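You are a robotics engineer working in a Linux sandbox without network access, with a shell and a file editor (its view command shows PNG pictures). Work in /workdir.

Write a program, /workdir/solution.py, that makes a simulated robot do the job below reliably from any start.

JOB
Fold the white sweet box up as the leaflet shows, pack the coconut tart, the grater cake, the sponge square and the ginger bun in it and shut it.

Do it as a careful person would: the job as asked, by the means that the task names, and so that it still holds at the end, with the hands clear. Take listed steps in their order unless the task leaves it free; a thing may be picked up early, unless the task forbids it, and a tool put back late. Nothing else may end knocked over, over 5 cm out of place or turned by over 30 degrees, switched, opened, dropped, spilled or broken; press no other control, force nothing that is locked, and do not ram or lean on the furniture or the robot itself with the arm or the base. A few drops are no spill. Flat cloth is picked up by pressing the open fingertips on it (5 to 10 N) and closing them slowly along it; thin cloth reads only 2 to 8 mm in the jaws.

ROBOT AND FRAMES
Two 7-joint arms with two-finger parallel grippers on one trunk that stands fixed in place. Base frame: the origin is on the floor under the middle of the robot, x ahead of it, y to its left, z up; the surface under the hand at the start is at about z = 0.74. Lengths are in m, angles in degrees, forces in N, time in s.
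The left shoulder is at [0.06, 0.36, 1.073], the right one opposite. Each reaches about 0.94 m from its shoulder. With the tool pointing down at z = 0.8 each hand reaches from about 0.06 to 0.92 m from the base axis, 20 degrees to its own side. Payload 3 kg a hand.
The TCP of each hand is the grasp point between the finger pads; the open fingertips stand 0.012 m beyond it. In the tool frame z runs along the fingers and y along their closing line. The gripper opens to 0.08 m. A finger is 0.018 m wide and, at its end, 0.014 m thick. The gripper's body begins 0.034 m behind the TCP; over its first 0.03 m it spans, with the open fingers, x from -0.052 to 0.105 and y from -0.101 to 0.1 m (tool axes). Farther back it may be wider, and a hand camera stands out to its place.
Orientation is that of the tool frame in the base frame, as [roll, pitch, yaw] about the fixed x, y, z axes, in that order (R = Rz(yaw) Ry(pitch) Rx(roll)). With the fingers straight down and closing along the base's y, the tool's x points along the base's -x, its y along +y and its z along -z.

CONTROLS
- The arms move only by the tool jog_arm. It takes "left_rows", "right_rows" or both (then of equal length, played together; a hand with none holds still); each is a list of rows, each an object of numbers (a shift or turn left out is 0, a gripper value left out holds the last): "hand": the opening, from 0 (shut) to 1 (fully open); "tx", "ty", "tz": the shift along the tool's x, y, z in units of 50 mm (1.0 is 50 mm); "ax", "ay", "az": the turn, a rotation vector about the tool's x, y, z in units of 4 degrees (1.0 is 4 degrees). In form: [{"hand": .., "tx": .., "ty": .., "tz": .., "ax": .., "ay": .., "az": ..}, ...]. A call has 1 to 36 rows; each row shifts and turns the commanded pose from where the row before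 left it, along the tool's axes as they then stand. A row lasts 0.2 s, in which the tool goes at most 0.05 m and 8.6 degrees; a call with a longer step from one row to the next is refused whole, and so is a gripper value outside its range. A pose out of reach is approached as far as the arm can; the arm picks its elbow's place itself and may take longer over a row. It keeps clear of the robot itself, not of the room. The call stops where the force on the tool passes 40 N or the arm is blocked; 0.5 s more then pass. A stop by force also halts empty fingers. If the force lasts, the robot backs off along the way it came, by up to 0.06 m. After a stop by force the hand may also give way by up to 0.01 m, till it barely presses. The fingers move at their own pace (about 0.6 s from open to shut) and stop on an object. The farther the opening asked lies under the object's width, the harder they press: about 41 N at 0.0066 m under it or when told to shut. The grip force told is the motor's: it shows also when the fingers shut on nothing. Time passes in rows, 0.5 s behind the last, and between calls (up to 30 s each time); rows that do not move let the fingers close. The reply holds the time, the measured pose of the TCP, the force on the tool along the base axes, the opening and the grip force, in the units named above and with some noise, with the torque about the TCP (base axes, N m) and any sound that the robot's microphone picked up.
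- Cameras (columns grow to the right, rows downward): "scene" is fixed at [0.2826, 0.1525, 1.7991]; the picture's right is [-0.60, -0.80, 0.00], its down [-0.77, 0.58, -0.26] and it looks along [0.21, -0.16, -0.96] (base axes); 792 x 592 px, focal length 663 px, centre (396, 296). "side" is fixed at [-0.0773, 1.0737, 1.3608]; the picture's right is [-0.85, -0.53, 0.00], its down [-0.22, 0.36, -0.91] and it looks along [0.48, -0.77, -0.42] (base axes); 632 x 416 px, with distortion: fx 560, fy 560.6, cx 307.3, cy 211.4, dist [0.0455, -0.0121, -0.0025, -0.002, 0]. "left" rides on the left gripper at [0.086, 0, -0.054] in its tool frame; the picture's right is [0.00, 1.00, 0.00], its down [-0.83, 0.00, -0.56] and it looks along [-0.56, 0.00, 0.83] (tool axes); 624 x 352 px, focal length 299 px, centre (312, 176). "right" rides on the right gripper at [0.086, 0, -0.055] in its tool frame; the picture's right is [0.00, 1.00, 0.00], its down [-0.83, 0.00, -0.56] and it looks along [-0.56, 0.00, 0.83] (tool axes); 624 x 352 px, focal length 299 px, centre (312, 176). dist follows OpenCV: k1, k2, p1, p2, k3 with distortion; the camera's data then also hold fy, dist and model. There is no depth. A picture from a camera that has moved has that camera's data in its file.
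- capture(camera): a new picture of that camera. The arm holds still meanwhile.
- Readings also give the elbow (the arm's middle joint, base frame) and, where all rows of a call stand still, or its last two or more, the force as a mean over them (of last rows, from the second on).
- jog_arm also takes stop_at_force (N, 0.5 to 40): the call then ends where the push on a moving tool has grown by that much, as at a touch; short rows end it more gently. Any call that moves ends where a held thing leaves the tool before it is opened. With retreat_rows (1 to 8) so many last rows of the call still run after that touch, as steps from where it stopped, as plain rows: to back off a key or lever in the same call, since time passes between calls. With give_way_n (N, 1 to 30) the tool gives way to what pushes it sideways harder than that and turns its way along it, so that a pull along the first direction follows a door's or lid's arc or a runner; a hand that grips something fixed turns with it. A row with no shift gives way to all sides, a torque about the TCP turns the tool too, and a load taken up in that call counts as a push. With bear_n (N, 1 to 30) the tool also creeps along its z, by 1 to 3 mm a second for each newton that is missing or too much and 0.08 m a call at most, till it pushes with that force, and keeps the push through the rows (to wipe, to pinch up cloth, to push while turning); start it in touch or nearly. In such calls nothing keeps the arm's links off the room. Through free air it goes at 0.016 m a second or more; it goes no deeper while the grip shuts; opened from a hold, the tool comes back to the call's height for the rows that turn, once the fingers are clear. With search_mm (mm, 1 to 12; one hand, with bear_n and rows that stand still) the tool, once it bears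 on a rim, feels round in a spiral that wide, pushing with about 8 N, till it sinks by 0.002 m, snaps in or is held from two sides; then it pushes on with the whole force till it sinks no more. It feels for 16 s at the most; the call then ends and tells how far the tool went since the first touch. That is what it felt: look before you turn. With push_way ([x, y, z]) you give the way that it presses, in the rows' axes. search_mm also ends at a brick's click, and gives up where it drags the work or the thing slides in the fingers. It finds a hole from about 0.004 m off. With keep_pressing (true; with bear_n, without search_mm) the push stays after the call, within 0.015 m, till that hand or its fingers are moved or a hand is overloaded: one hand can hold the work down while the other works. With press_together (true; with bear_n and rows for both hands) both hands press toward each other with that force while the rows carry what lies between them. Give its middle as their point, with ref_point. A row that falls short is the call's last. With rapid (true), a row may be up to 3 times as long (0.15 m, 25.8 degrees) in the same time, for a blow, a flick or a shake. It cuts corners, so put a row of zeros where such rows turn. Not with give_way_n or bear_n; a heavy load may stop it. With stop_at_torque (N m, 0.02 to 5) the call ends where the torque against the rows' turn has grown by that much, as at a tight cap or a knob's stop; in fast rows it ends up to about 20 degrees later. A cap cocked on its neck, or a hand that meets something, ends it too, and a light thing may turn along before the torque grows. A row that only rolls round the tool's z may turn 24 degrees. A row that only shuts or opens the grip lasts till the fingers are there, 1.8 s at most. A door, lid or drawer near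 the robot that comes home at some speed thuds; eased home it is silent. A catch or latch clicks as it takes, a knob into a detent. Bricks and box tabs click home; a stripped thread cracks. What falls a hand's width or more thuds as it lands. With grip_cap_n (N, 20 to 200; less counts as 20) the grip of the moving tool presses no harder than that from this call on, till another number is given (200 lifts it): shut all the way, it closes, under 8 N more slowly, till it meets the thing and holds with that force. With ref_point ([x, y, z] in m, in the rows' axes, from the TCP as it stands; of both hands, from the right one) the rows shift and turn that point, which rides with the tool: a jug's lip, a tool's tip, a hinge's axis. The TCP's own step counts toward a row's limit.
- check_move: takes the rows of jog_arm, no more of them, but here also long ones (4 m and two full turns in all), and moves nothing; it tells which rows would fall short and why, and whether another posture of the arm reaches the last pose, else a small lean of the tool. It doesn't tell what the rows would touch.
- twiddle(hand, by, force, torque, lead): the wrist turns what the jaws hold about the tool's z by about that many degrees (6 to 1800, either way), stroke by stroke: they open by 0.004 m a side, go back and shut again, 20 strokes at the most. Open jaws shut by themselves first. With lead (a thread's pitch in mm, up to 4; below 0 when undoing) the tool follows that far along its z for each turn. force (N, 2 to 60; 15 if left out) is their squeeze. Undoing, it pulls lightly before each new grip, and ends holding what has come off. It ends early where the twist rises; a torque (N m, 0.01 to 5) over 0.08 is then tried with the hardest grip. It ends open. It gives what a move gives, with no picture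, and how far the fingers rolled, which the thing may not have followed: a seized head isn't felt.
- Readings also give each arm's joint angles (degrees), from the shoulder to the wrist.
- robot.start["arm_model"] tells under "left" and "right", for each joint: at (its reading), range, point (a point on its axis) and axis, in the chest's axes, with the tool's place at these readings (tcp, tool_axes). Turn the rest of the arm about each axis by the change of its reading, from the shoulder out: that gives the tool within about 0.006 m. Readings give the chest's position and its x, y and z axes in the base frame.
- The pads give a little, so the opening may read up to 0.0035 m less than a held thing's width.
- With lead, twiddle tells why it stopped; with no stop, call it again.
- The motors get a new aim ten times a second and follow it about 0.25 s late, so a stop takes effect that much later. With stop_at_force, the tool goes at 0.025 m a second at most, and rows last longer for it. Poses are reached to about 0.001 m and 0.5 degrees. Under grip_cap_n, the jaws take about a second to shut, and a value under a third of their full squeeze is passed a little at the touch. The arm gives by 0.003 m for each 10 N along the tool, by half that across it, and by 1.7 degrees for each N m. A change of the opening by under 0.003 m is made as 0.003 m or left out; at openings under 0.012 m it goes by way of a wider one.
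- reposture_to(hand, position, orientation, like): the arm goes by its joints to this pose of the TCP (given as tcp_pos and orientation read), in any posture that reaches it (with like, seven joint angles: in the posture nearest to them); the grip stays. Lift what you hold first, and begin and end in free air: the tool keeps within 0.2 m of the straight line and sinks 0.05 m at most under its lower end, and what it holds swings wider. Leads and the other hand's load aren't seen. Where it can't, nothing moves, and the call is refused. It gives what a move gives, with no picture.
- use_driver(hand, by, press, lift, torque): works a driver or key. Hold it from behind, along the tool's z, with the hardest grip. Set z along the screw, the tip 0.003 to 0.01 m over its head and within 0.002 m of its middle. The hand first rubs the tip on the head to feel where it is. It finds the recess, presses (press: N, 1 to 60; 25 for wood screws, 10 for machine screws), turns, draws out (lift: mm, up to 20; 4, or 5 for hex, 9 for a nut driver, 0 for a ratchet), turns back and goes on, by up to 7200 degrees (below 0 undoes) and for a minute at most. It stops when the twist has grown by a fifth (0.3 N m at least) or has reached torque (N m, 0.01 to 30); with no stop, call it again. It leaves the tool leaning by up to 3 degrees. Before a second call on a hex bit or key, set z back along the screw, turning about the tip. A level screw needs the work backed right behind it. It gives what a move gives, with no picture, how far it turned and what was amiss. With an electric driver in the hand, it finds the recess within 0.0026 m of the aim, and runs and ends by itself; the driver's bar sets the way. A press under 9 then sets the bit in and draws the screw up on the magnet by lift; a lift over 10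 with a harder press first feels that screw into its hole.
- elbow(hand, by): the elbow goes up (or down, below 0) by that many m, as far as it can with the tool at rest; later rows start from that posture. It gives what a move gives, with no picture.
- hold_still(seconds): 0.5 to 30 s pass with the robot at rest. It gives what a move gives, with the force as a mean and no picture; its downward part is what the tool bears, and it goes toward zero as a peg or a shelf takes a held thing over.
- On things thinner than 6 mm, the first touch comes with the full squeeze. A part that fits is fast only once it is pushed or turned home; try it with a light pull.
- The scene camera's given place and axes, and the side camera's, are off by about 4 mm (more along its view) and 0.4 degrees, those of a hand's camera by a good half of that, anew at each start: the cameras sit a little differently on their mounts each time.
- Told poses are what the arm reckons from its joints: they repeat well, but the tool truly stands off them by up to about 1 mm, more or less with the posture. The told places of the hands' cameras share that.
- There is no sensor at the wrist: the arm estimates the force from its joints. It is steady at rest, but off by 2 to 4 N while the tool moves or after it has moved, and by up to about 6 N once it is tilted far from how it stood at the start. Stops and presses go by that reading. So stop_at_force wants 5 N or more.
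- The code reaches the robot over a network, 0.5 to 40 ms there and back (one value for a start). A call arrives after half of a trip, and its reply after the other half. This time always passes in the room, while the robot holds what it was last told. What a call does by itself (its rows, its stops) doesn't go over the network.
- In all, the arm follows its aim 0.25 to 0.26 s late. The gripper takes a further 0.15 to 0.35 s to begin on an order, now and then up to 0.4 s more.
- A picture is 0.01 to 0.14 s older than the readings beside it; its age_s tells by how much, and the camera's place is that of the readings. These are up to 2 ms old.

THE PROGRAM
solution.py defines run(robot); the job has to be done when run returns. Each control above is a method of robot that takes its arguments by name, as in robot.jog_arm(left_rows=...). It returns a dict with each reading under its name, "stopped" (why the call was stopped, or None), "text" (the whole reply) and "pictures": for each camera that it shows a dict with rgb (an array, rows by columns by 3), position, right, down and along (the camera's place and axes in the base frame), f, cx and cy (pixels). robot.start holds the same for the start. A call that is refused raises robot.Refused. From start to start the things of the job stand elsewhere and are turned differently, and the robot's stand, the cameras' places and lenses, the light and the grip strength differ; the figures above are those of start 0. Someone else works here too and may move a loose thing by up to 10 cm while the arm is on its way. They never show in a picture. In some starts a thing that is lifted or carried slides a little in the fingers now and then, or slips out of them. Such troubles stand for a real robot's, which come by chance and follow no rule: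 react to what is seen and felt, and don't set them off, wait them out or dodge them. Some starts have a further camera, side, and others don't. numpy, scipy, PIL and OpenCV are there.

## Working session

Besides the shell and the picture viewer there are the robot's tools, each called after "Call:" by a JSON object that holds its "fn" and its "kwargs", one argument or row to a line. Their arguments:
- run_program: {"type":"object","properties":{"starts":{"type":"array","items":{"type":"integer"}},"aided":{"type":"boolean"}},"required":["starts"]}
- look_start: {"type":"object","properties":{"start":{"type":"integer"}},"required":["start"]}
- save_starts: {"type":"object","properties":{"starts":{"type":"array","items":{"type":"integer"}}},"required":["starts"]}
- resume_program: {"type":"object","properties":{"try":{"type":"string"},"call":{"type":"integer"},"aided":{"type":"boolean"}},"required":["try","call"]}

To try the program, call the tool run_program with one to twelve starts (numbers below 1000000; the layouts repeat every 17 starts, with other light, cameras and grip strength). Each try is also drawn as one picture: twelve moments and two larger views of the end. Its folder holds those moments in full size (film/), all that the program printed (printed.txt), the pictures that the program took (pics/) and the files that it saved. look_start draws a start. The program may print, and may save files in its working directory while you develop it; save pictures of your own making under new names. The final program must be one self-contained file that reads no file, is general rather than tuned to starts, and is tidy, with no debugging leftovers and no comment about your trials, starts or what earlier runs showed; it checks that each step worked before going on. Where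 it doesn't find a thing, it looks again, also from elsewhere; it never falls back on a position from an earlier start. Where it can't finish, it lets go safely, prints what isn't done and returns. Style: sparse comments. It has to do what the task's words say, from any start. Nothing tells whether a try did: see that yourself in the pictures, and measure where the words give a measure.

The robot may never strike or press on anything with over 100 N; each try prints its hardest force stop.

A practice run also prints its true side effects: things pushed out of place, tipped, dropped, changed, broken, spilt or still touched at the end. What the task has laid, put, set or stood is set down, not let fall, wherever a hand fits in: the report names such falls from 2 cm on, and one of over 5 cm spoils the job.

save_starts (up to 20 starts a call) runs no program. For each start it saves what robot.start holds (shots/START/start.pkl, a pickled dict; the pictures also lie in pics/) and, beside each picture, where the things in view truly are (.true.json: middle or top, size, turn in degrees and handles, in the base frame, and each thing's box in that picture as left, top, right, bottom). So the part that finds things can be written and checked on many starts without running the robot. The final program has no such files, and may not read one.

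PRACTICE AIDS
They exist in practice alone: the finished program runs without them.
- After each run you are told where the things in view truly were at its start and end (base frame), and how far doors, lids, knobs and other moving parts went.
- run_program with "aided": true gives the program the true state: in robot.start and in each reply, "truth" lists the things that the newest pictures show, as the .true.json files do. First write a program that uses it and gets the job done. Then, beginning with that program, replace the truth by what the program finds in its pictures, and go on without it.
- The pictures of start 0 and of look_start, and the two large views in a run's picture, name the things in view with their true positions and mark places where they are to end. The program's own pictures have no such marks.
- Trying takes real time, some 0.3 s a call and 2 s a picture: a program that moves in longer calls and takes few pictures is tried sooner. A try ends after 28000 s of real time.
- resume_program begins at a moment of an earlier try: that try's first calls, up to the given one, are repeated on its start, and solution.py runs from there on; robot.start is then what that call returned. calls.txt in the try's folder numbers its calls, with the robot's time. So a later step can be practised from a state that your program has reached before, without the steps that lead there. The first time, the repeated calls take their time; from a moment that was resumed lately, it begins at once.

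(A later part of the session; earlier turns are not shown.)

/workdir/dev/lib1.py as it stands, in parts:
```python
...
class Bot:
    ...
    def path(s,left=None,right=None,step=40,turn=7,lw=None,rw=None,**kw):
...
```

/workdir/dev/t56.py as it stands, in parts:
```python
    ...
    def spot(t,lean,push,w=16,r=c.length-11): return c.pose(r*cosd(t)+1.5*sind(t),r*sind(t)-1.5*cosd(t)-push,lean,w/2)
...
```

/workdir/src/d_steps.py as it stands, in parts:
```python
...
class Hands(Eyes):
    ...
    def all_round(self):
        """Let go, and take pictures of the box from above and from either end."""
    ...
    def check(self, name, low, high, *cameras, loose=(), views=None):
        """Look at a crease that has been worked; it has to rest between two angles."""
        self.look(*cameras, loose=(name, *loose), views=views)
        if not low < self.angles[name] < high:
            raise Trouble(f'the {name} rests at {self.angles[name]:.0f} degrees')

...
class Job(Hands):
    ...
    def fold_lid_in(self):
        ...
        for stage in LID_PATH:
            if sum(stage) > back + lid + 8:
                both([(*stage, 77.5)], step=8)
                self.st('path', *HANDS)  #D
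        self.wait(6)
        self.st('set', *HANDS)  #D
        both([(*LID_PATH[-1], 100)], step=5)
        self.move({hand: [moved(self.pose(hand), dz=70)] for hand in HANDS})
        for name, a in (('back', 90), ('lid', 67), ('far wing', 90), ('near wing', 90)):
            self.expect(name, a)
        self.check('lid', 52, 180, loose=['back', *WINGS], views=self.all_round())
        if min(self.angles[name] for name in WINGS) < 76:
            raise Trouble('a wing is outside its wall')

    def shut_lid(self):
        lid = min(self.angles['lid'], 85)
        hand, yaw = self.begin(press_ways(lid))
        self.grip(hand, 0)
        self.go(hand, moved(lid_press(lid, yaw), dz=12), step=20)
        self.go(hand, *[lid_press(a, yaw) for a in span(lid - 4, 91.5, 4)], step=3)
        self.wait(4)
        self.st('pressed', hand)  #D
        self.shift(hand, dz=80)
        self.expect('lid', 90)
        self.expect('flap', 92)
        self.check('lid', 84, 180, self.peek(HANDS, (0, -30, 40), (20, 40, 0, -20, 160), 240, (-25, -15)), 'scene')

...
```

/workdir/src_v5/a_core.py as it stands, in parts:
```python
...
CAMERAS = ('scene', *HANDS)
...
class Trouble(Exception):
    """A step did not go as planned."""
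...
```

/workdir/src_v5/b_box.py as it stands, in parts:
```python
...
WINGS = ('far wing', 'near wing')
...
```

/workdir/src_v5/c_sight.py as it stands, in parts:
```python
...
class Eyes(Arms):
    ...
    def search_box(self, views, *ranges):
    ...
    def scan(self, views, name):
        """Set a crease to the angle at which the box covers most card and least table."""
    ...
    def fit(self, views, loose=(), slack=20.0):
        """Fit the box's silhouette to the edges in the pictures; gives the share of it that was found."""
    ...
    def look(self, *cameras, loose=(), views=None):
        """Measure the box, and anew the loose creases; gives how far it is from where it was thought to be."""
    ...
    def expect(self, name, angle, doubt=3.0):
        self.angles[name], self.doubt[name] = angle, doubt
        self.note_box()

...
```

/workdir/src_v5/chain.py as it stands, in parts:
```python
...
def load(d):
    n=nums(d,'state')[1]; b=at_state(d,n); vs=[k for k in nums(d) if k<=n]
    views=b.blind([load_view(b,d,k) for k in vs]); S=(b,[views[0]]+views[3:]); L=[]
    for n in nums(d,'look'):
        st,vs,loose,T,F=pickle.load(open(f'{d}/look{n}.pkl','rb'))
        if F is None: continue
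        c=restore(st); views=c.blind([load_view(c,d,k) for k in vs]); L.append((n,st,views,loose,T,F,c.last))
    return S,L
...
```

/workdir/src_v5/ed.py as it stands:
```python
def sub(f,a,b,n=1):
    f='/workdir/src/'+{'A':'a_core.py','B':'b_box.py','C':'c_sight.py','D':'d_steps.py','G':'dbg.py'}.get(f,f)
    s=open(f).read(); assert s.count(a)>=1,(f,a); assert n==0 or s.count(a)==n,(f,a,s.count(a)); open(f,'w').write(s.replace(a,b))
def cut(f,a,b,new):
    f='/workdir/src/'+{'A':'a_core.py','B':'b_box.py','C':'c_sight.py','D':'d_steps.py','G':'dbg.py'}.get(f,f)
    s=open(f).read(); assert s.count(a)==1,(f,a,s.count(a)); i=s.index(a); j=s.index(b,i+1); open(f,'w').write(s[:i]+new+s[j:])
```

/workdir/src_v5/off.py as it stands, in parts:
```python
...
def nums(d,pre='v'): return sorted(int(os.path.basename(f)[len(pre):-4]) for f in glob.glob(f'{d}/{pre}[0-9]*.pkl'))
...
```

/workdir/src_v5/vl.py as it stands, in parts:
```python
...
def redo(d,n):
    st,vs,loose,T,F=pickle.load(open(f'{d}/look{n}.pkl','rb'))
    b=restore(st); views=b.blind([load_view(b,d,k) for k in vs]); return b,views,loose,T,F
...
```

```bash
cd /workdir && cat src/b_box.py src/c_sight.py
```

```text
# ---------------------------------------------------------------- the blank

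def symmetric(half):
    """An outline that is the same on either side of the v axis."""
    return half + [(-u, v) for u, v in half[::-1]]


WING = [(77, 142), (85, 144.5), (92, 149.5), (100, 157.5), (110, 172.5), (117.3, 187.5), (117.3, 276), (77, 291.5)]
TAB = [(28, -188), (29, -190.7), (59, -190.7), (60, -188)]
# name: (parent, a point of its crease, the way it runs from there, outline on the flat blank)
PANELS = {'base': (None, None, None, symmetric([(81.5, -86.5), (81.5, 86.5)])),
          'front': ('base', (0, -86.5), -90, symmetric([(82, -135.5), (82, -86.5)])),
          'top': ('front', (0, -135.5), -90, symmetric([(78, -141.5), (78, -135.5)])),
          'inner': ('top', (0, -141.5), -90, symmetric(TAB + [(75, -188), (78, -141.5)])),
          'back': ('base', (0, 86.5), 90, symmetric([(81, 86.5), (81, 135.5)])),
          'lid': ('back', (0, 135.5), 90, symmetric([(77, 135.5), (77, 298)])),
          'flap': ('lid', (0, 298), 90, symmetric([(72, 298), (60, 338)]))}
SIDES = {1: 'far', -1: 'near'}
ENDS = {1: 'back', -1: 'front'}
PANELS.update({
    f'{side} {part}': (parent, (s * point[0], point[1]), way, [(s * u, v) for u, v in outline])
    for s, side in SIDES.items() for part, parent, point, way, outline in (
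        ('side', 'base', (81.5, 0), 90 - 90 * s, [(81.5, -83), (130, -83), (130, 84), (81.5, 84)]),
        ('back ear', side + ' side', (0, 84), 90, [(84, 84), (128, 84), (128, 120), (118, 140), (84, 140)]),
        ('front ear', side + ' side', (0, -83), -90, [(84, -142), (118, -142), (128, -122), (128, -83), (84, -83)]),
        ('wing', 'lid', (77, 0), 90 - 90 * s, WING))})
CREASES = list(PANELS)[1:]
LEAST = V(*[-25 if 'ear' in name.split() else 0 for name in CREASES])
WINGS = ('far wing', 'near wing')
LID = ('back', 'lid', 'flap', *WINGS)
SLABS = {name: np.array([(u, v, z) for z in (0, 3) for u, v in panel[3]], float) for name, panel in PANELS.items()}


def folded(name, angles):
    """The transform that takes a panel from its place on the flat blank to its place at these crease angles."""
    parent, point, way, _ = PANELS[name]
    if parent is None:
        return np.eye(4)
    return folded(parent, angles) @ hinge(V(*point, 1.5), spin((sind(way), -cosd(way), 0), angles.get(name, 0)))


def hinge(point, R):
    T = np.zeros(R.shape[:-2] + (4, 4))
    T[..., :3, :3], T[..., :3, 3], T[..., 3, 3] = R, point - R @ point, 1
    return T


def riding(name, angles, pose):
    """Where a pose that is given on the flat blank ends up when it rides on a panel."""
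    T = folded(name, angles)
    return T[:3, 3] + T[:3, :3] @ pose[0], T[:3, :3] @ pose[1]


def spot_on(name, angles, u, v, z):
    return riding(name, angles, (V(u, v, z), np.eye(3)))[0]


def corners(angles):
    """The corners of each panel in the work frame."""
    return {name: SLABS[name] @ T[:3, :3].T + T[:3, 3] for name in PANELS for T in [folded(name, angles)]}


def rim_points():
    """Points along the edges of both faces of each panel, with what tells the edge's outward side."""
    rows = []
    for k, panel in enumerate(PANELS.values()):
        outline = np.array(panel[3], float)
        for a, b in zip(outline, np.roll(outline, -1, 0)):
            n = int(np.linalg.norm(b - a) / 7)
            for t in (np.arange(n) + 0.5) / max(n, 1):
                p = a + (b - a) * t
                rows += [(k, [(*p, z, 1), (*(p + (b - a) / n / 4), z, 1), (*p, 3 - z, 1), (*outline.mean(0), 1.5, 1)])
                         for z in (0, 3)]
    return np.array([k for k, _ in rows]), np.array([points for _, points in rows])


RIM_PANEL, RIM = rim_points()


def astride(u, v, way, roll):
    """On the flat blank: the jaws on the card's faces with their tips at (u, v), reaching in from `way`."""
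    return at((u, v, 1.5), (0, 0, 12), tool(way, 90, roll))


# ---------------------------------------------------------------- seeing

# log(red / green) and log(green / blue), less those of the table as the same camera sees it
HUES = {'table': (0, 0), 'card': (-0.59, -0.08), 'wood': (-0.36, 0.24), 'brown': (-0.16, 0.33),
        'pink': (0.11, -0.37), 'yellow': (-0.34, 0.73), 'dull brown': (-0.21, 0.17)}
LENS = V(86, 0, -54)
SLOPE = 26.8
HALO = 0.95


def grid(*axes):
    return np.stack(np.meshgrid(*axes, indexing='ij'), -1).reshape(-1, len(axes)).astype(float)


def prism(outline, low, high):
    return np.array([(*p, z) for p in outline for z in (low, high)], float)


def disc(r):
    return [(r * cosd(a), r * sind(a)) for a in range(0, 360, 15)]


def oblong(a, b):
    return grid((-a / 2, a / 2), (-b / 2, b / 2))


# name: (the part of it that has its colours, these, openings to try on it, its place in the box)
BROWN = ('brown', 'dull brown')
SWEETS = {'coconut tart': (prism(disc(20.5), 19, 19), BROWN, (55, 48.6, 45.5), (34, 36)),
          'grater cake': (prism(oblong(43, 43), 17, 20), ['pink'], (50, 43.8, 40), (-34, 36)),
          'sponge square': (prism(oblong(45.5, 45.5), 0, 19), ['yellow'], (51, 44.9, 41.8), (34, -32)),
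          'ginger bun': (np.vstack([prism(disc(25.5), 0, 12), prism(disc(21), 20, 20)]), BROWN,
                         (55, 48.6, 45.5), (-34, -32))}


class View:
    """A picture whose pixels are sorted by hue.

    fix holds the camera's shift and turn and its arm's joint offsets, casts the table's hue in its pictures so far."""

    def __init__(self, camera, picture, fix, screws, casts):
        self.camera, self.fix, self.screws = camera, fix, screws
        self.eye = 1000 * V(*picture['position'])
        self.axes = np.array([picture[k] for k in ('right', 'down', 'along')], float).T
        self.f, self.centre = picture['f'], V(picture['cx'], picture['cy']) - 0.5
        rgb = cv2.GaussianBlur(np.float32(picture['rgb']), (0, 0), 0.8) + 3
        hue = np.log(rgb[..., :2] / rgb[..., 1:])
        red = (hue[..., 0] > 0.48) & (np.abs(hue[..., 1] - 0.12) < 0.15)
        if red.mean() > 0.02:
            casts.append(np.median(hue[red], 0))
        cast = np.median(casts, 0)
        self.kind = np.argmin([((hue - np.float32(cast + h)) ** 2).sum(-1) for h in HUES.values()], 0)
        self.tint = np.float32(rgb[..., 0] - rgb[..., 1] * np.exp(cast[0] + HUES['card'][0]))
        self.clear, self.over = rgb[..., 0] > 30, None

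    def project(self, P, fix=None):
        """Pixels and depths of points."""
        fix = self.fix if fix is None else fix
        twist = fix[..., 6:] @ self.screws
        d = (P - np.cross(twist[..., :3], P) - twist[..., 3:] - self.eye) @ self.axes - fix[..., :3]
        d = d - np.cross(np.radians(fix[..., 3:6]), d)
        depth = np.maximum(d[..., 2], 10)
        return np.clip(self.centre + self.f * d[..., :2] / depth[..., None], -9e3, 9e3), depth

    def cover(self, solids):
        """The pixels that some convex solids cover."""
        mask = np.zeros(self.kind.shape, np.uint8)
        for P in solids:
            pixels, depth = self.project(P)
            if depth.min() <= 10:
                chords = P + (P[:, None] - P) * np.linspace(0, 1, 12)[:, None, None, None]
                pixels, depth = self.project(chords.reshape(-1, 3))
            if depth.max() > 10:
                cv2.fillConvexPoly(mask, cv2.convexHull(np.int32(16 * pixels[depth > 10])), 1, shift=4)
        return mask > 0

    def hide(self, centres, radii):
        """Blank out what some balls cover."""
        rows, columns = self.kind.shape
        pixels = grid(np.arange(1.5, rows, 4), np.arange(1.5, columns, 4))[:, ::-1]
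        rays = np.c_[pixels - self.centre, np.full(len(pixels), self.f)] @ self.axes.T
        rays /= np.linalg.norm(rays, axis=1, keepdims=True)
        d = centres - self.eye
        hit = (rays @ d.T > np.sqrt(np.maximum((d * d).sum(1) - radii ** 2, 0))).any(1)
        self.clear &= cv2.resize(np.uint8(hit).reshape(len(np.arange(1.5, rows, 4)), -1), (columns, rows)) == 0

    def votes(self, *kinds):
        """1 where one of these kinds shows, -1 where another does, 0 where nothing can be seen."""
        return np.float32(np.where(np.isin(self.kind, [list(HUES).index(k) for k in kinds]), 1, -1) * self.clear)

    def areas(self, scale):
        """Each pixel's area: above 0 for card over the table, below 0 for bare table away from the card's cut edges."""
        card, table = self.votes('card') > 0, cv2.erode(np.uint8(self.votes('table') > 0), np.ones((5, 5)))
        bare = table * (cv2.distanceTransform(np.uint8(~card), cv2.DIST_L2, 3) > 3 * scale)
        return (np.float32(self.over & card) - bare) / scale ** 2

    @staticmethod
    def read(image, pixels, smooth=False):
        flat = np.float32(pixels).reshape(-1, pixels.shape[-2], 2)
        values = cv2.remap(np.float32(image), flat, None, cv2.INTER_LINEAR if smooth else cv2.INTER_NEAREST)
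        return values.reshape(pixels.shape[:-1])

    def outline(self, points, solids):
        """The rim points on the silhouette: their pixels, outward normals, pixels to the mm and noise in mm.

        Where the card's brown cut face shows, the edge is seen in the middle of that."""
        pixels, depth = self.project(points)
        p, ahead, mate, middle = pixels.transpose(1, 0, 2)
        scale = self.f / depth[:, 0]
        run = np.linalg.norm(ahead - p, axis=1)
        normal = (ahead - p)[:, ::-1] * (1, -1) / (run[:, None] + 1e-9)
        normal *= np.sign(((p - middle) * normal).sum(1))[:, None]
        probe = p[:, None] + normal[:, None] * V(-3, 2, 3.5, 5)[:, None]
        thick = ((p - mate) * normal).sum(1)
        keep = ((thick >= 0) & (run > 0.5 * scale) & (depth[:, 0] > 40)
                & self.read(self.clear, probe).all(1) & ~self.read(self.cover(solids), probe[:, 1:]).any(1))
        out = np.cross(points[:, 1] - points[:, 0], points[:, 2] - points[:, 0])
        cut = thick * (((points[:, 0] - points[:, 3]) * out).sum(1) * ((self.eye - points[:, 0]) * out).sum(1) > 0)
        p = p - normal * np.minimum(cut / 2, 1.6)[:, None]
        noise = np.hypot(0.7, np.maximum(0.5, 0.35 * cut) / scale)
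        return np.flatnonzero(keep), p[keep], normal[keep], scale[keep], noise[keep]

    def belied(self, p, normal, scale):
        """Where the table shows inside a supposed edge, or card on the table outside it."""
        probe = p[:, None] + normal[:, None] * (np.outer(scale, (-4, 3)) + (-1, 2))[..., None]
        return ((self.read(self.kind, probe) == [list(HUES).index(k) for k in ('table', 'card')])
                * self.read(self.over, probe)).any(1)

    def edges(self, p, normal, reach):
        """How far along each normal the card gives way to a coloured ground; nan where it doesn't."""
        steps = np.arange(-26, 26.1, 0.5)
        line = p[:, None] + normal[:, None] * steps[:, None]
        tint = self.read(self.tint, line, True)
        rise, inner, at_ = tint[:, 6:] - tint[:, :-6], tint[:, :-6], steps[3:-3]
        clear = self.read(self.clear, line)
        good = (np.abs(at_) <= reach[:, None] + 1) & (inner < rise) & (clear[:, 6:] * clear[:, :-6] > 0)
        k = np.argmax(rise * good * (1 - 0.3 * np.abs(at_) / reach[:, None]), 1).clip(4, len(at_) - 5)
        near = k[:, None] + np.arange(-4, 5)
        top = np.take_along_axis(rise, near, 1)
        weight = np.maximum(top - 0.7 * top.max(1, keepdims=True), 0) + 1e-9
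        found = (top[:, 4] > 12) & good[np.arange(len(k)), k]
        return np.where(found, (at_[near] * weight).sum(1) / weight.sum(1) - HALO, np.nan)


def ballot(views, *kinds):
    return [view.votes(*kinds) for view in views]


class Eyes(Arms):
    """Keeps track of the box, of its crease angles and of what stands round it."""

    def __init__(self, robot):
        super().__init__(robot)
        self.angles = dict.fromkeys(CREASES, 0.0)
        self.doubt = dict.fromkeys(CREASES, 0.3)
        self.top, self.sweets, self.laden, self.holder = None, {}, None, None
        self.casts = {camera: [V(0.63, 0.11)] for camera in CAMERAS}
        self.trust = block_diag(*map(self.first_trust, CAMERAS))

    def first_trust(self, camera):
        """The inverse covariance of a camera's fix: an arm's joints may be off, but its tool is not, much."""
        mount = (4 if camera == 'scene' else 2.5) * V(1, 1, 1.5, 0.1, 0.1, 0.1)
        trust = np.diag(np.r_[mount, np.full(7, 0.25)] ** -2)
        if camera in HANDS:
            w, v = np.split(screws(camera, self.joints(camera)), 2, 1)
            shift = (np.cross(w, self.aim[camera][0]) + v) / 0.8
            trust[6:, 6:] += shift @ shift.T
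        return trust

    def view(self, camera):
        view = View(camera, self.call('capture', camera=camera)['pictures'][camera], self.fix[camera],
                    screws(camera, self.joints(camera)) if camera in HANDS else np.zeros((7, 6)), self.casts[camera])
        for hand in HANDS:
            if hand != camera:
                view.hide(balls(hand, self.joints(hand))[:-8], BALL_R[:-8] + 8)
            p, R = self.true(hand, self.measured(hand))
            finger = np.vstack([grid((-11, 11), (-2, 16), [14]), grid((-15, 15), (-2, 32), [-30])])
            parts = [(finger + (0, self.width(hand) / 2, 0)) * (1, s, 1) for s in (1, -1)]
            parts += [prism(disc(34), -2, 24)] * (hand == self.laden)
            view.clear &= ~view.cover([p + P @ R.T for P in parts])
        return view

    def views(self, *cameras):
        return self.blind([self.view(camera) for camera in cameras])

    def blind(self, views):
        """Mark the table in the pictures and blank out the leaflet: it and the floor look like the card."""
        x, low, high = self.top
        for view in views:
            view.over = view.cover([grid((x + 8, 1100), (low + 10, high - 10), [self.table])])
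            if 'leaflet' in self.things:
                centre, axes, half = self.things['leaflet']
                view.clear &= ~view.cover([centre + (grid(*[(-1, 1)] * 3) * (half + (0, 12, 6))) @ axes.T])
        return views

    def solids(self, angles):
        return [self.origin + P @ self.axes.T for P in corners(angles).values()]

    def search(self, views, votes, inside, outside, *ranges):
        """Where, within ranges of x, y and yaw, a pattern of points fits the pictures best, and how well."""
        points = np.vstack([inside, outside])
        weight = np.r_[np.full(len(inside), 0.5 / len(inside)), np.full(len(outside), -0.5 / len(outside))]
        axes = [np.arange(low, high + 1, step) for (low, high), step in zip(ranges, (15, 15, 7))]
        for steps in [(4, 4, 2)] * 6 + [(1, 1, 0.5), None]:
            places = grid(axes[0], axes[1], [self.table])[:, None]
            scores = np.array([sum(view.read(vote, view.project(places + points @ Rz(yaw).T)[0]) @ weight
                                   for view, vote in zip(views, votes)) for yaw in axes[2]])
            i, j = np.nonzero(scores > scores.max() - 1e-6)
            best = np.c_[places[j, 0, :2], axes[2][i]]
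            best = best[np.argmin(np.linalg.norm(best - best.mean(0), axis=1))]
            axes = steps and [b + step * np.arange(-3, 4) for b, step in zip(best, steps)]
        return best, scores.max()

    def search_box(self, views, *ranges):
        parts = corners(self.angles).values()
        inside = np.vstack([P.mean(0) + (P[:len(P) // 2] - P.mean(0)) * k for P in parts for k in (0.35, 0.75)])
        plan = np.zeros((400, 400), np.uint8)
        for P in parts:
            cv2.fillConvexPoly(plan, cv2.convexHull(np.int32(P[:, :2] / 2 + 200)), 1)
        ring = cv2.findContours(cv2.dilate(plan, np.ones((13, 13))), cv2.RETR_EXTERNAL, cv2.CHAIN_APPROX_NONE)[0][0]
        ring = 2.0 * (ring[::10, 0] - 200)
        self.spot = self.search(views, ballot(views, 'card'), inside, np.c_[ring, np.zeros(len(ring))], *ranges)[0]

    def scan(self, views, name):
        """Set a crease to the angle at which the box covers most card and least table."""
        middle = self.origin + self.axes @ corners(self.angles)[name].mean(0)
        votes = [view.areas(view.f / np.linalg.norm(middle - view.eye)) for view in views]
        usual = self.angles[name]
        self.angles[name] = max([usual, *range(0, 113, 7)], key=lambda a: -8 * abs(a - usual) + sum(
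            vote[view.cover(solids)].sum() for solids in [self.solids({**self.angles, name: a})]
            for view, vote in zip(views, votes)))

    def rim(self, states):
        """The rim points in the base frame for each row of x, y, yaw and crease angles."""
        angles = dict(zip(CREASES, states[:, 3:].T))
        T = hinge(np.zeros(3), Rz(states[:, 2]))
        T[:, :2, 3], T[:, 2, 3] = states[:, :2], self.table
        return np.stack([T @ folded(name, angles) for name in PANELS], 1)[..., :3, :]

    def fit(self, views, loose=(), slack=20.0):
        """Fit the box's silhouette to the edges in the pictures; gives the share of it that was found."""
        n = 3 + len(CREASES)
        state = prior = np.r_[self.spot, list(self.angles.values()), np.ravel(list(self.fix.values()))]
        sigma = np.r_[slack, slack, 0.4 * slack, [15 if c in loose else self.doubt[c] for c in CREASES]]
        root = block_diag(np.diag(1 / sigma), cholesky(self.trust))
        for reach in (10, 7, 5, 3, 2, 2):
            states = state + np.vstack([0 * state, 0.01 * np.eye(len(state))])
            self.adjust(state[n:])
            T = self.rim(states[:, :n])
            points = np.einsum('nij,nkj->nki', T[0, RIM_PANEL], RIM)
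            solids = [P @ M[:, :3].T + M[:, 3] for P, M in zip(SLABS.values(), T[0])]
            A, b, hits, faults = [root], [root @ (prior - state)], 0, 0
            for view in views:
                index, p, normal, scale, noise = view.outline(points, solids)
                if not len(index):
                    continue
                miss = view.edges(p, normal, np.clip(reach * scale, 2, 22)) / scale
                hit = np.abs(miss) < 2.5 * noise
                hits, faults = hits + hit.sum(), faults + (view.belied(p, normal, scale) & ~hit).sum()
                k = n + 13 * CAMERAS.index(view.camera)
                moves = view.project(np.einsum('snij,nj->sni', T[:, RIM_PANEL[index]], RIM[index, 0]),
                                     states[:, None, k:k + 13])[0]
                J = ((moves[1:] - moves[0]) * normal).sum(-1).T / 0.01 / scale[:, None]
                weight = np.nan_to_num(1 / (2 * noise) / np.hypot(1, miss / np.maximum(0.4 * reach, noise)))
                A.append(J * weight[:, None])
                b.append(np.nan_to_num(miss) * weight)
            A = np.vstack(A)
            spread = np.linalg.inv(A.T @ A)
            state = state + spread @ A.T @ np.concatenate(b)
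        self.spot, self.angles = state[:3], dict(zip(CREASES, np.maximum(state[3:n], LEAST)))
        self.spread = dict(zip(('x', 'y', 'yaw', *CREASES), np.sqrt(np.diag(spread))))
        self.lesson = state[n:], np.linalg.inv(spread[n:, n:])
        self.adjust(prior[n:])
        return hits / (hits + faults + 5)

    def adjust(self, fixes):
        for camera, fix in zip(CAMERAS, fixes.reshape(3, -1)):
            self.fix[camera][:] = fix

    def learn(self, weight):
        """Take over, with some weight, what the last fit tells of the cameras and the arms."""
        (fixes, trust), old = self.lesson, np.ravel(list(self.fix.values()))
        self.trust += weight * (trust - self.trust)
        self.adjust(old + np.linalg.solve(self.trust, weight * trust @ (fixes - old)))

    def look(self, *cameras, loose=(), views=None):
        """Measure the box, and anew the loose creases; gives how far it is from where it was thought to be."""
        views = views or self.views(*cameras)
        spot, angles = self.spot.copy(), dict(self.angles)
        for attempt in range(3):
            slack = 1.2 if self.holder and not attempt else 20
            if attempt:
                self.spot, self.angles = spot.copy(), dict(angles)
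            if attempt == 2:
                self.search_box(views, *[(x - d, x + d) for x, d in zip(spot, (135, 135, 49))])
            for name in loose if attempt else ():
                self.scan(views, name)
            share = self.fit(views, loose, slack)
            if not attempt and share > 0.7 and loose:
                for name in loose:
                    self.scan(views, name)
                share = self.fit(views, loose, slack)
            if share > 0.7:
                self.doubt = {c: min(8 if c in loose else d, 1 + self.spread[c]) for c, d in self.doubt.items()}
                self.learn(0.3 * (share > 0.85))
                self.note_box()
                return np.linalg.norm((self.spot - spot) * (1, 1, 2))
        self.spot, self.angles = spot, angles
        raise Trouble('the box does not look as it should')

    def expect(self, name, angle, doubt=3.0):
        self.angles[name], self.doubt[name] = angle, doubt
        self.note_box()

    def note_box(self):
        parts = corners(self.angles)
        for name, names in (('lid', LID), ('tray', set(PANELS) - set(LID))):
            P = np.vstack([parts[k] for k in names])
            low, high = P.min(0), P.max(0) + (0, 0, 15)
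            self.things[name] = self.origin + self.axes @ (low + high) / 2, self.axes, (high - low) / 2

    def find_leaflet(self, views):
        up = V(sind(SLOPE), 0, cosd(SLOPE))
        inside = grid([0], np.linspace(-195, 195, 14), [0])[:, None] + np.outer((12, 35, 90, 150), up)
        ends = grid([0], (-226, 226), [0])[:, None] + np.outer(np.linspace(0, 150, 10), up)
        outside = np.vstack([grid([-12], np.linspace(-200, 200, 30), [0]), ends.reshape(-1, 3)])
        (x, y, yaw), score = self.search(views, ballot(views, 'card'), inside.reshape(-1, 3), outside,
                                         (self.top[0] + 250, 1050), (-250, 600), (-35, 35))
        if score > 0.4:
            axes = Rz(yaw) @ Ry(SLOPE)
            self.things['leaflet'] = V(x, y, self.table) + axes @ (20, 0, 150), axes, V(20, 210, 150)
        return score > 0.4

    def find_board(self, views):
        inside = grid((-38, 0, 38), np.linspace(-154, 154, 14), [12])
        outside = np.vstack([grid((-60, 60), np.linspace(-150, 150, 14), [3]),
                             grid((-30, 0, 30), (-195, -175, 175, 195), [3])])
        (x, y, yaw), score = self.search(views, ballot(views, 'wood', 'pink', 'yellow', *BROWN), inside, outside,
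                                         (self.top[0] + 40, 900), (-500, 250), (0, 180))
        if score > 0.4:
            self.things['board'] = V(x, y, self.table + 6), Rz(yaw), V(47.5, 162.5, 6)
        return score > 0.4

    def find_top(self, views):
        """Note the table's near edge and its two ends; much of the top may be covered, and its legs show beside it."""
        def votes(x, y):
            P = grid(x, y, [self.table]).reshape(len(x), len(y), 3)
            return np.array([view.read(view.votes('table'), view.project(P)[0]) for view in views])

        x, y = np.arange(150, 650, 4), np.arange(-800, 1100, 10)
        rows = np.maximum(votes(x, np.arange(-400, 700, 10)), -0.2).sum((0, 2))
        edge = x[np.argmin(np.cumsum(rows))] + 2.0
        bare = y[(votes(edge + np.arange(30, 300, 15), y) > 0).any(0).mean(0) > 0.5]
        if not len(bare):
            raise Trouble('the table was not found')
        self.top = edge, bare.min(), bare.max()

    def in_box(self, point):
        u, v, _ = np.abs(self.axes.T @ (V(*point[:2], self.table) - self.origin))
        return u < 66 and v < 66

    def ground(self, x, y):
        """The height of what a sweet stands on there."""
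        on_board = 'board' in self.things and block_gap(V(x, y, self.table + 6), [self.things['board']]) < 0
        return self.table + (3 if self.in_box((x, y)) else 12 if on_board else 0)

    def find_sweet(self, views, name, around=None):
        """Look for a sweet all over the table, or round a point; notes where it stands and how it is turned."""
        ranges = [(c - 30, c + 30) for c in around[:2]] if around is not None else [(self.top[0], 950), (-600, 600)]
        shape, colours = SWEETS[name][:2]
        inside, outside = prism(disc(13)[::3] + disc(6)[::6], 26, 26)[::2], prism(disc(40)[::2], 26, 26)[::2]
        votes = ballot(views, *colours)

        def masks(spot, size=1.0):
            solid = V(*spot[:2], self.ground(*spot[:2])) + shape * (size, size, 1) @ Rz(spot[2]).T
            return [view.cover([solid]) for view in views]

        def tally(spot, size):
            covered = np.concatenate([vote[mask] for vote, mask in zip(votes, masks(spot, size))])
            return V((covered > 0).sum(), (covered < 0).sum())

        def lead(spot):
            return tally(spot, 1.0) @ (1, -1)

        for _ in range(3):
            spot, score = self.search(views, votes, inside, outside, *ranges, (0, 0))
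            if score < 0.55:
                break
            for step in (4, 2, 1, 0.5):
                spot = max((V(*spot[:2], spot[2] + a) for a in np.arange(-4, 5) * 2.5 * step), key=lead)
                for _ in range(4):
                    spot = max((spot + step * V(*d, 0) for d in ((0, 0), (1, 0), (-1, 0), (0, 1), (0, -1))), key=lead)
            own, wide = tally(spot, 1.0), tally(spot, 1.3)
            fill, spill = own[0] / (own.sum() + 1), (wide - own)[0] / ((wide - own).sum() + 1)
            log('  find', name, spot, round(score, 2), round(fill, 2), round(spill, 2))  #D
            if colours is not BROWN or fill > 0.78 and spill < 0.35:
                point, turn = V(*spot[:2], self.ground(*spot[:2])), spot[2] * (colours is not BROWN)
                self.sweets[name], self.things[name] = (point, turn), (point + (0, 0, 10), Rz(turn), V(23, 23, 10))
                return True
            votes = [np.where(mask, -1, vote) for vote, mask in zip(votes, masks(spot, 1.5))]
        return False
```

```bash
cd /workdir && sed -n 345,378p src/d_steps.py; cat src/dbg.py src/t_all.py src/ed.py sum.sh src/vl.py src/e_run.py
```

```text
        views = self.views('scene')
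        for hand, yaws in zip(HANDS, ((-40, -70), (50, 20))):
            with suppress(Trouble):
                views += self.views(self.peek([hand], (0, 40, 20), yaws, 400))
        return views

    def check(self, name, low, high, *cameras, loose=(), views=None):
        """Look at a crease that has been worked; it has to rest between two angles."""
        self.look(*cameras, loose=(name, *loose), views=views)
        if not low < self.angles[name] < high:
            raise Trouble(f'the {name} rests at {self.angles[name]:.0f} degrees')

    def drag(self, hand, crease, top, push):
        """Press a pad on a flat panel's edge till the arm gives by `push`, and take it up; gives the pad's offset."""
        squeeze = push + 1.3
        self.go(hand, crease.pad(0, -3), step=3)
        for a in (0, *span(0, min(top, 24), 4), *span(min(top, 24), top, 8)):
            self.go(hand, crease.pad(a, squeeze), step=2.5)
            'drag' in PEEK and self.st('drag %d %.1f' % (a, squeeze), *HANDS)  #D
            squeeze += np.clip(np.interp(a, (16, 28), (push, 2.2)) - self.lag(hand) @ crease.axes[:, 0], -1.5, 1)
        return squeeze

    def stroke(self, hand, crease, top, push=3.2):
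        """Raise a flat panel by its edge; True if that stayed on the pad.

        Eased down from a first small lift, the edge stays just off the table, so that the pad gets under its corner."""
        self.grip(hand, 74)
        self.go(hand, moved(crease.pad(0, -5), dz=6))
        self.go(hand, crease.pad(0, -4), step=3)
        self.st('table', hand)  #D
        crease.point[2] += np.clip(self.lag(hand)[2] - 2, -1.5, 2)
        squeeze = self.drag(hand, crease, 8, push)
        self.go(hand, crease.pad(4, squeeze), step=2)
        self.go(hand, crease.pad(4, -3), step=2)

import pickle,time,copy
np.set_printoptions(suppress=True, precision=1, linewidth=200)
LOG=open('log.txt','w')
def log(*a): print(*a,file=LOG,flush=True)
SHORT={'right side':'RS','left side':'LS','right back ear':'RB','left back ear':'LB','right front ear':'RF','left front ear':'LF','front wall':'FW','wall top':'WT','inner wall':'IW','back wall':'BW','lid':'LID','lid flap':'FL','right lid wing':'RW','left lid wing':'LW'}
MINE={'far side':'RS','near side':'LS','far back ear':'RB','near back ear':'LB','far front ear':'RF','near front ear':'LF','front':'FW','top':'WT','inner':'IW','back':'BW','lid':'LID','flap':'FL','far wing':'RW','near wing':'LW'}
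KEEP=('casts','spot','angles','doubt','fix','trust','things','top','sweets','table','done','packed','holder','clicks','grasp','worked')
CHEAT=False; PEEK=()
class Debug:
    truth={}; seen=set(); n=0; pics=0
    def note(s,rep):
        if rep.get('truth'):
            s.seen=set()
            for t in rep['truth']: s.truth[t['name']]=t; s.seen.add(t['name'])
    def call(s,name,**kw):
        try: rep=super().call(name,**kw)
        except Trouble as t: s.n+=1; log(s.n,'REFUSED',t); raise
        s.n+=1; s.note(rep)
        extra=[l for l in rep['text'].split('\n') if l.strip() and not l.startswith(('t:','left_','right_','chest','stopped','left joints','right joints','picture','stops so far'))]
        if name=='capture': extra=[]; s.rep=rep; s.pics+=1
        if extra or rep['stopped']: log(s.n,name,'TEXT',extra,'STOP',rep['stopped'])
        if name=='reposture_to':
            d=np.abs(s.joints(kw['hand'])-kw['like']).max()
            if d>8: log(s.n,'repost',kw['hand'],s.joints(kw['hand']),V(*kw['like']))
        return rep
    def state(s): return copy.deepcopy({k:getattr(s,k) for k in KEEP if hasattr(s,k)})
    def view(s,camera):
        v=super().view(camera); v.n=s.n
        pic=dict(s.rep['pictures'][camera]); pic['rgb']=cv2.imencode('.png',pic['rgb'])[1]
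        pickle.dump(({k:x for k,x in s.last.items() if k not in ('pictures','text','truth')},camera,pic),open(f'v{s.n}.pkl','wb'))
        return v
    def true_angles(s): return {m:s.truth[k]['now'] for m,c in MINE.items() for k in ['white sweet box '+{v:k for k,v in SHORT.items()}[c]] if k in s.seen}
    def true_frame(s):
        B=s.truth['white sweet box']; x,y=np.array(B['centre'][:2])*1000; yaw=B['yaw']; ys=[]
        for a,b_,off in (('left side','right side',0),('front wall','back wall',-90)):
            a,b_='white sweet box '+a,'white sweet box '+b_
            if a in s.seen and b_ in s.seen:
                d=np.array(s.truth[b_]['pivot'])-s.truth[a]['pivot']; ys.append(np.degrees(np.arctan2(d[1],d[0]))+off)
        return V(x,y,np.mean([yaw]+[q for q in ys if abs(q-yaw)<1]))
    def fit(s,views,*a,**k):
        s.used=views; s.share=super().fit(views,*a,**k); return s.share
    def errs(s,loose=()):
        T=s.true_angles()
        e='' if 'white sweet box' not in s.seen else s.spot-s.true_frame()
        return f"sh{s.share:.2f} {s.spot.round()} err{e} "+' '.join(f"{MINE[c]}={a:.0f}"+(f"({T[c]:.0f})" if c in T else '')+(f"~{s.spread[c]:.1f}" if c in loose else '') for c,a in s.angles.items() if c in loose or abs(a-T.get(c,a))>4)
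    def look(s,*hands,loose=(),views=None):
        st=s.state(); t=time.process_time(); views=views or s.views(*hands)
        pickle.dump((st,[v.n for v in views],loose,s.true_angles(),s.true_frame() if 'white sweet box' in s.seen else None),open(f'look{s.n}.pkl','wb'))
        try: d=super().look(*hands,loose=loose,views=views)
        except Trouble:
            log(s.n,'LOOK FAILED',s.errs(loose)); d=0
            if not CHEAT: raise
        log(s.n,'look',''.join(v.camera[0] for v in views),'d%.0f'%d,s.errs(loose),'%.1fs'%(time.process_time()-t))
        if CHEAT:
            for k,a in s.true_angles().items():
                if abs(a-s.angles[k])>9: log('  CHEAT',k); s.angles[k]=a
            if 'white sweet box' in s.seen and np.abs((s.spot-s.true_frame())*(1,1,2)).max()>4: log('  CHEAT spot'); s.spot=s.true_frame(); d=0
        return d
    def st(s,tag,*hs):
        if tag in PEEK: s.cap('scene')
        B=s.truth.get('white sweet box')
        bx='' if B is None else f"box{s.axes.T@(np.array(B['centre'])*1000-s.origin)} {B['yaw']-s.spot[2]:.0f} t{B['tilt']}"
        log(s.n,tag,*[f"{h[0]}{s.local(s.true(h,s.measured(h)))[0].round()} e{s.lag(h)} w{s.width(h):.1f}/{s.last[h+'_grip_force']:.0f}" for h in hs],' '.join(f"{SHORT[k[16:]]}{'' if k in s.seen else '?'}={t['now']:.{int(abs(t['now'])<4)}f}" for k,t in s.truth.items() if 'now' in t and abs(t['now'])>.3),bx)
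    def hold_down(s,*a,**k):
        if not s.holder: super().hold_down(*a,**k)
    def cap(s,c): return s.call('capture',camera=c)['pictures'][c]
    def start(s,plan,busy=False):
        log(s.n,'plan',plan.hand[0],plan.key,'room %.0f'%plan.room)
        return super().start(plan,busy)
    def sweet_error(s,name):
        p,y=s.sweets[name]; T=s.truth.get(name)
        return (name,s.local((p,np.eye(3)))[0])+((p[:2]-1000*V(*T['centre'][:2]),round((y-T['yaw']+45)%90-45),T['centre'][2],T.get('tilt')) if name in s.seen else ())
    def once(s,step,*args):
        pickle.dump((s.state(),s.aim,{k:x for k,x in s.last.items() if k not in ('pictures','text','truth')}),open(f'state{s.n}.pkl','wb')); super().once(step,*args)
    def make_room(s,*a):
        if s.holder: return
        t=time.process_time(); super().make_room(*a); log(s.n,'make_room',a[1],'%.1fs'%(time.process_time()-t))
class Bot(Debug,Job): pass
class Halt(Exception): pass
def halt(*a,**k): raise Halt
TRIES=1
RESUME=None
def run(robot):
    b=Bot(robot); b.note(robot.start)
    if RESUME:
        import base64
        n,blob=RESUME; st,aim,*_=pickle.loads(base64.b64decode(blob)); b.n=n
        for k,v in st.items(): setattr(b,k,v)
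        if b.holder:
            h=b.holder; p,R=b.aim[h]; b.aim[h]=aim[h]
        prep(b)
    if TRIES==1: b.withdraw=lambda: None
    with suppress(Halt): b.work()
    log('END t=%.0f pics %d'%(b.last['t'],b.pics))
def prep(b): pass
def sub(f,a,b,n=1):
    f='/workdir/src/'+{'A':'a_core.py','B':'b_box.py','C':'c_sight.py','D':'d_steps.py','G':'dbg.py'}.get(f,f)
    s=open(f).read(); assert s.count(a)>=1,(f,a); assert n==0 or s.count(a)==n,(f,a,s.count(a)); open(f,'w').write(s.replace(a,b))
def cut(f,a,b,new):
    f='/workdir/src/'+{'A':'a_core.py','B':'b_box.py','C':'c_sight.py','D':'d_steps.py','G':'dbg.py'}.get(f,f)
    s=open(f).read(); assert s.count(a)==1,(f,a,s.count(a)); i=s.index(a); j=s.index(b,i+1); open(f,'w').write(s[:i]+new+s[j:])
#!/bin/sh
# sum.sh NNN: short account of a run's starts
cd /workdir; for d in runs/$1_*; do echo "## $d: $(grep -c . $d/log.txt) lines; $(tail -1 $d/log.txt | cut -c1-60)"; grep -E "TROUBLE|FAILED|REFUSED|CHEAT|nudge |carry |STOP [^N]" $d/log.txt | grep -v "left the tool" | cut -c1-${2:-170}; grep -A30 Traceback $d/printed.txt | tail -4; done; date +%T
# vl.py dir n [k]: redo look n offline and draw it
import sys; sys.path.insert(0,'/workdir/src')
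from off import *
def redo(d,n):
    st,vs,loose,T,F=pickle.load(open(f'{d}/look{n}.pkl','rb'))
    b=restore(st); views=b.blind([load_view(b,d,k) for k in vs]); return b,views,loose,T,F
if __name__=='__main__':
    d,n=sys.argv[1],int(sys.argv[2]); b,views,loose,T,F=redo(d,n)
    if 'true' in sys.argv: b.angles.update(T); b.spot=F
    elif 'prior' not in sys.argv:
        try: b.look(views=views,loose=loose)
        except Trouble as t: print(t)
    print(b.spot,F,{k:(round(a),T.get(k)) for k,a in b.angles.items() if abs(a)>2})
    show(b,views,k=float(sys.argv[3]) if len(sys.argv)>3 else 1,cols=2)


def run(robot):
    Job(robot).work()
```

```bash
cd /workdir && cat src/off.py && PYTHONPATH=src python - <<'E'
from ed import *
sub('D',"""        for name, a in (('back', 90), ('lid', 67), ('far wing', 90), ('near wing', 90)):
            self.expect(name, a)
        self.check('lid', 52, 180, loose=['back', *WINGS], views=self.all_round())
        if min(self.angles[name] for name in WINGS) < 76:
            raise Trouble('a wing is outside its wall')
""","""        for name, a in (('back', 90), ('lid', 72), ('far wing', 88), ('near wing', 88)):
            self.expect(name, a, 5)
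        self.look(*CAMERAS, loose=WINGS)
        if min(self.angles[name] for name in WINGS) < 76:
            raise Trouble('a wing is outside its wall')
        self.check('lid', 52, 180, loose=['back'], views=self.all_round())
""")
sub('D',"""        lid = min(self.angles['lid'], 85)
""","""        self.worked, lid = ['lid'], min(self.angles['lid'], 85)
""")
E
ls runs | tail -30; nproc
```

```text
import sys,pickle,time,json,os; sys.path.insert(0,'/workdir/dev')
os.environ['OPENBLAS_NUM_THREADS']='1'
from starts import truth
for f in ('a_core','b_box','c_sight','d_steps'):
    if os.path.exists(f'/workdir/src/{f}.py'): exec(compile(open(f'/workdir/src/{f}.py').read(),f'/workdir/src/{f}.py','exec'))
np.set_printoptions(suppress=True, precision=1, linewidth=200)
BOX=[(533,143,5),(382,224,-16),(517,191,50),(500,208,-7),(650,253,14),(615,233,-31),(603,341,6),(593,156,24),(594,172,26),(636,156,10),(635,219,5),(574,115,11),(570,195,19),(597,219,11),(564,172,41),(601,178,-2),(609,234,-19)]
log=lambda *a: None
def bot(i,cls=None):
    class R:
        start=pickle.load(open(f'/workdir/shots/{i}/start.pkl','rb'))
        Refused=KeyError
        def capture(camera): return R.start
    return (cls or Eyes)(R)
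def draw(b,view,rgb,k=2,reach=3):
    im=rgb[...,::-1].copy(); im[~view.clear]//=2; im=cv2.resize(im,None,fx=k,fy=k,interpolation=cv2.INTER_CUBIC)
    T=b.rim(np.r_[b.spot,list(b.angles.values())][None]); pts=np.einsum('nij,nkj->nki',T[0,RIM_PANEL],RIM)
    for P in b.solids(b.angles):
        n=len(P)//2; cv2.polylines(im,[np.int32((view.project(P[n:])[0]+.5)*k*8)],True,(255,200,0),1,cv2.LINE_AA,3)
    i,p,nr,sc,_=view.outline(pts,b.solids(b.angles))
    if len(i):
      m=view.edges(p,nr,np.clip(reach*sc,2,22))
      for q,n,d,s in zip(p,nr,m,sc):
        col=(255,0,255) if np.isnan(d) else (0,255,0) if abs(d/s)<2.5*np.hypot(.7,.5/s) else (0,255,255)
        cv2.circle(im,tuple(map(int,(q+.5+n*np.nan_to_num(d))*k)),2,col,-1)
    return im
import glob
def load_view(b,d,n):
    last,camera,pic=pickle.load(open(f'{d}/v{n}.pkl','rb')); pic=dict(pic); pic['rgb']=cv2.imdecode(pic['rgb'],1)
    class R:
        Refused=KeyError
        def capture(camera): return {**last,'text':'','pictures':{camera:pic}}
    b.robot=R; v=b.view(camera); v.rgb=pic['rgb']; v.n=n; return v
def nums(d,pre='v'): return sorted(int(os.path.basename(f)[len(pre):-4]) for f in glob.glob(f'{d}/{pre}[0-9]*.pkl'))
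def restore(st):
    b=bot(0,Job)
    for k,v in st.items(): setattr(b,k,v)
    b.fix={c:np.r_[f,np.zeros(13-len(f))] for c,f in b.fix.items()}
    return b
def show(b,views,k=1,cols=2,reach=3,out='/tmp/m.png'):
    ims=[draw(b,v,v.rgb,k,reach) for v in views]; H=max(a.shape[0] for a in ims); W=max(a.shape[1] for a in ims)
    ims=[cv2.copyMakeBorder(a,0,H-a.shape[0],0,W-a.shape[1],0) for a in ims]
    while len(ims)%cols: ims.append(ims[0]*0)
    cv2.imwrite(out,np.vstack([np.hstack(ims[i:i+cols]) for i in range(0,len(ims),cols)]))
def at_state(d,n):
    st,aim,*last=pickle.load(open(f'{d}/state{n}.pkl','rb')); b=restore(st)
    if last: b.last=last[0]
    else: load_view(b,d,max(k for k in nums(d) if k<=n))
    b.aim=aim; return b
159_start108
160_start103
160_start105
160_start106
160_start108
160_start60
160_start63
160_start71
160_start75
161_start106
162_start103
162_start105
162_start106
162_start60
162_start72
162_start73
162_start74
162_start75
163_start72
163_start76
163_start77
163_start78
163_start79
163_start80
163_start81
163_start82
163_start83
163_start84
163_start85
163_start87
2
```

```bash
cd /workdir && PYTHONPATH=src python - <<'E'
from ed import *
cut('C',"        for attempt in range(3):\n            slack = 1.2","            if share > 0.7:\n                self.doubt","""        for attempt in range(3):
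            slack = 1.2 if self.holder and not attempt else 20
            self.spot, self.angles = spot.copy(), dict(angles)
            if attempt == 2:
                self.search_box(views, *[(x - d, x + d) for x, d in zip(spot, (135, 135, 49))])
            share = self.refit(views, loose, slack) if attempt else self.fit(views, loose, slack)
            if not attempt and share > 0.7 and loose:
                first, usual = share, (self.spot, dict(self.angles))
                share = self.refit(views, loose, slack)
                if share < first - 0.02:
                    self.spot, self.angles = usual
                    share = self.fit(views, loose, slack)
""")
sub('C',"    def adjust(self, fixes):","""    def refit(self, views, loose, slack):
        for name in loose:
            self.scan(views, name)
        return self.fit(views, loose, slack)

    def adjust(self, fixes):""")
E
cat > /tmp/cmp.py <<'E'
import sys; sys.path.insert(0,'/workdir/src')
from vl import *
import copy
for d in sys.argv[1:]:
    for n in nums(d,'look'):
        st,vs,loose,T,F=pickle.load(open(f'{d}/look{n}.pkl','rb'))
        if not loose: continue
        b,views,loose,T,F=redo(d,n)
        slack=1.2 if b.holder else 20
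        s1=b.fit(views,loose,slack); a1=dict(b.angles)
        s2=b.refit(views,loose,slack); a2=dict(b.angles)
        if max(abs(a1[k]-a2[k]) for k in loose)>4 or abs(s1-s2)>0.02:
            print(d[5:],n,'%.2f %.2f'%(s1,s2),[(k,round(a1[k]),round(a2[k]),T.get(k)) for k in loose],flush=True)
E
(python /tmp/cmp.py runs/163_start7* > /tmp/c1.txt & python /tmp/cmp.py runs/163_start8* > /tmp/c2.txt; wait); cat /tmp/c1.txt /tmp/c2.txt
```

```text
163_start76 188 0.83 0.86 [('far side', 86, 86, 88.4)]
163_start77 698 0.99 0.99 [('lid', 72, 72, 72.6), ('back', 91, 91, None), ('far wing', 81, 75, 87.2), ('near wing', 88, 88, 87.2)]
163_start77 707 0.99 0.99 [('back', 91, 91, None), ('lid', 72, 72, 72.6), ('far wing', 69, 64, 87.2), ('near wing', 90, 90, 87.2)]
163_start77 742 0.99 0.99 [('lid', 72, 72, 72.4), ('back', 91, 91, None), ('far wing', 81, 74, 87.2), ('near wing', 90, 90, 87.1)]
163_start77 785 0.99 0.99 [('lid', 72, 72, 72.4), ('back', 91, 91, None), ('far wing', 81, 73, 87.2), ('near wing', 90, 90, 87.1)]
163_start77 829 0.99 0.99 [('lid', 72, 72, 72.3), ('back', 91, 91, None), ('far wing', 81, 74, 87.2), ('near wing', 91, 91, 87.1)]
163_start78 326 0.69 0.88 [('top', 0, 34, 31.2)]
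163_start78 706 0.99 0.99 [('lid', 72, 72, 72.3), ('back', 91, 91, None), ('far wing', 80, 70, 87.1), ('near wing', 93, 94, 87.1)]
163_start78 750 0.99 0.99 [('lid', 71, 71, 71.8), ('back', 91, 91, None), ('far wing', 80, 72, 87.1), ('near wing', 93, 96, 87.1)]
163_start78 796 0.99 0.99 [('lid', 71, 71, 72.1), ('back', 91, 91, None), ('far wing', 79, 71, 87.1), ('near wing', 94, 96, 87.1)]
163_start80 674 0.99 0.99 [('lid', 72, 72, 72.6), ('back', 91, 91, None), ('far wing', 80, 73, 87.1), ('near wing', 93, 94, 87.2)]
163_start80 720 0.99 0.99 [('lid', 71, 71, 72.0), ('back', 91, 91, None), ('far wing', 80, 72, 87.1), ('near wing', 92, 93, 87.1)]
163_start80 766 0.99 0.99 [('lid', 71, 71, 71.8), ('back', 91, 91, None), ('far wing', 79, 71, 87.1), ('near wing', 91, 93, 87.1)]
163_start80 812 0.99 0.99 [('lid', 71, 71, 71.3), ('back', 91, 91, None), ('far wing', 79, 71, 87.1), ('near wing', 91, 91, 87.1)]
163_start82 663 0.99 0.99 [('lid', 73, 73, 73.2), ('back', 91, 91, None), ('far wing', 80, 73, 87.1), ('near wing', 92, 92, 87.1)]
163_start82 707 0.99 0.99 [('lid', 72, 72, 72.7), ('back', 91, 91, None), ('far wing', 80, 68, 87.0), ('near wing', 93, 94, 87.0)]
163_start82 751 0.99 0.99 [('lid', 72, 72, 72.4), ('back', 91, 91, None), ('far wing', 79, 71, 87.0), ('near wing', 93, 94, 87.0)]
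163_start82 795 0.99 0.99 [('lid', 71, 71, 71.9), ('back', 91, 91, None), ('far wing', 79, 68, 87.0), ('near wing', 92, 93, 87.0)]
163_start84 710 0.99 0.99 [('lid', 72, 72, 73.0), ('back', 91, 91, None), ('far wing', 81, 76, 87.5), ('near wing', 92, 92, 87.5)]
163_start85 722 0.99 0.91 [('lid', 89, 16, 90.7)]
163_start85 747 0.99 0.91 [('lid', 95, 16, 90.8)]
```

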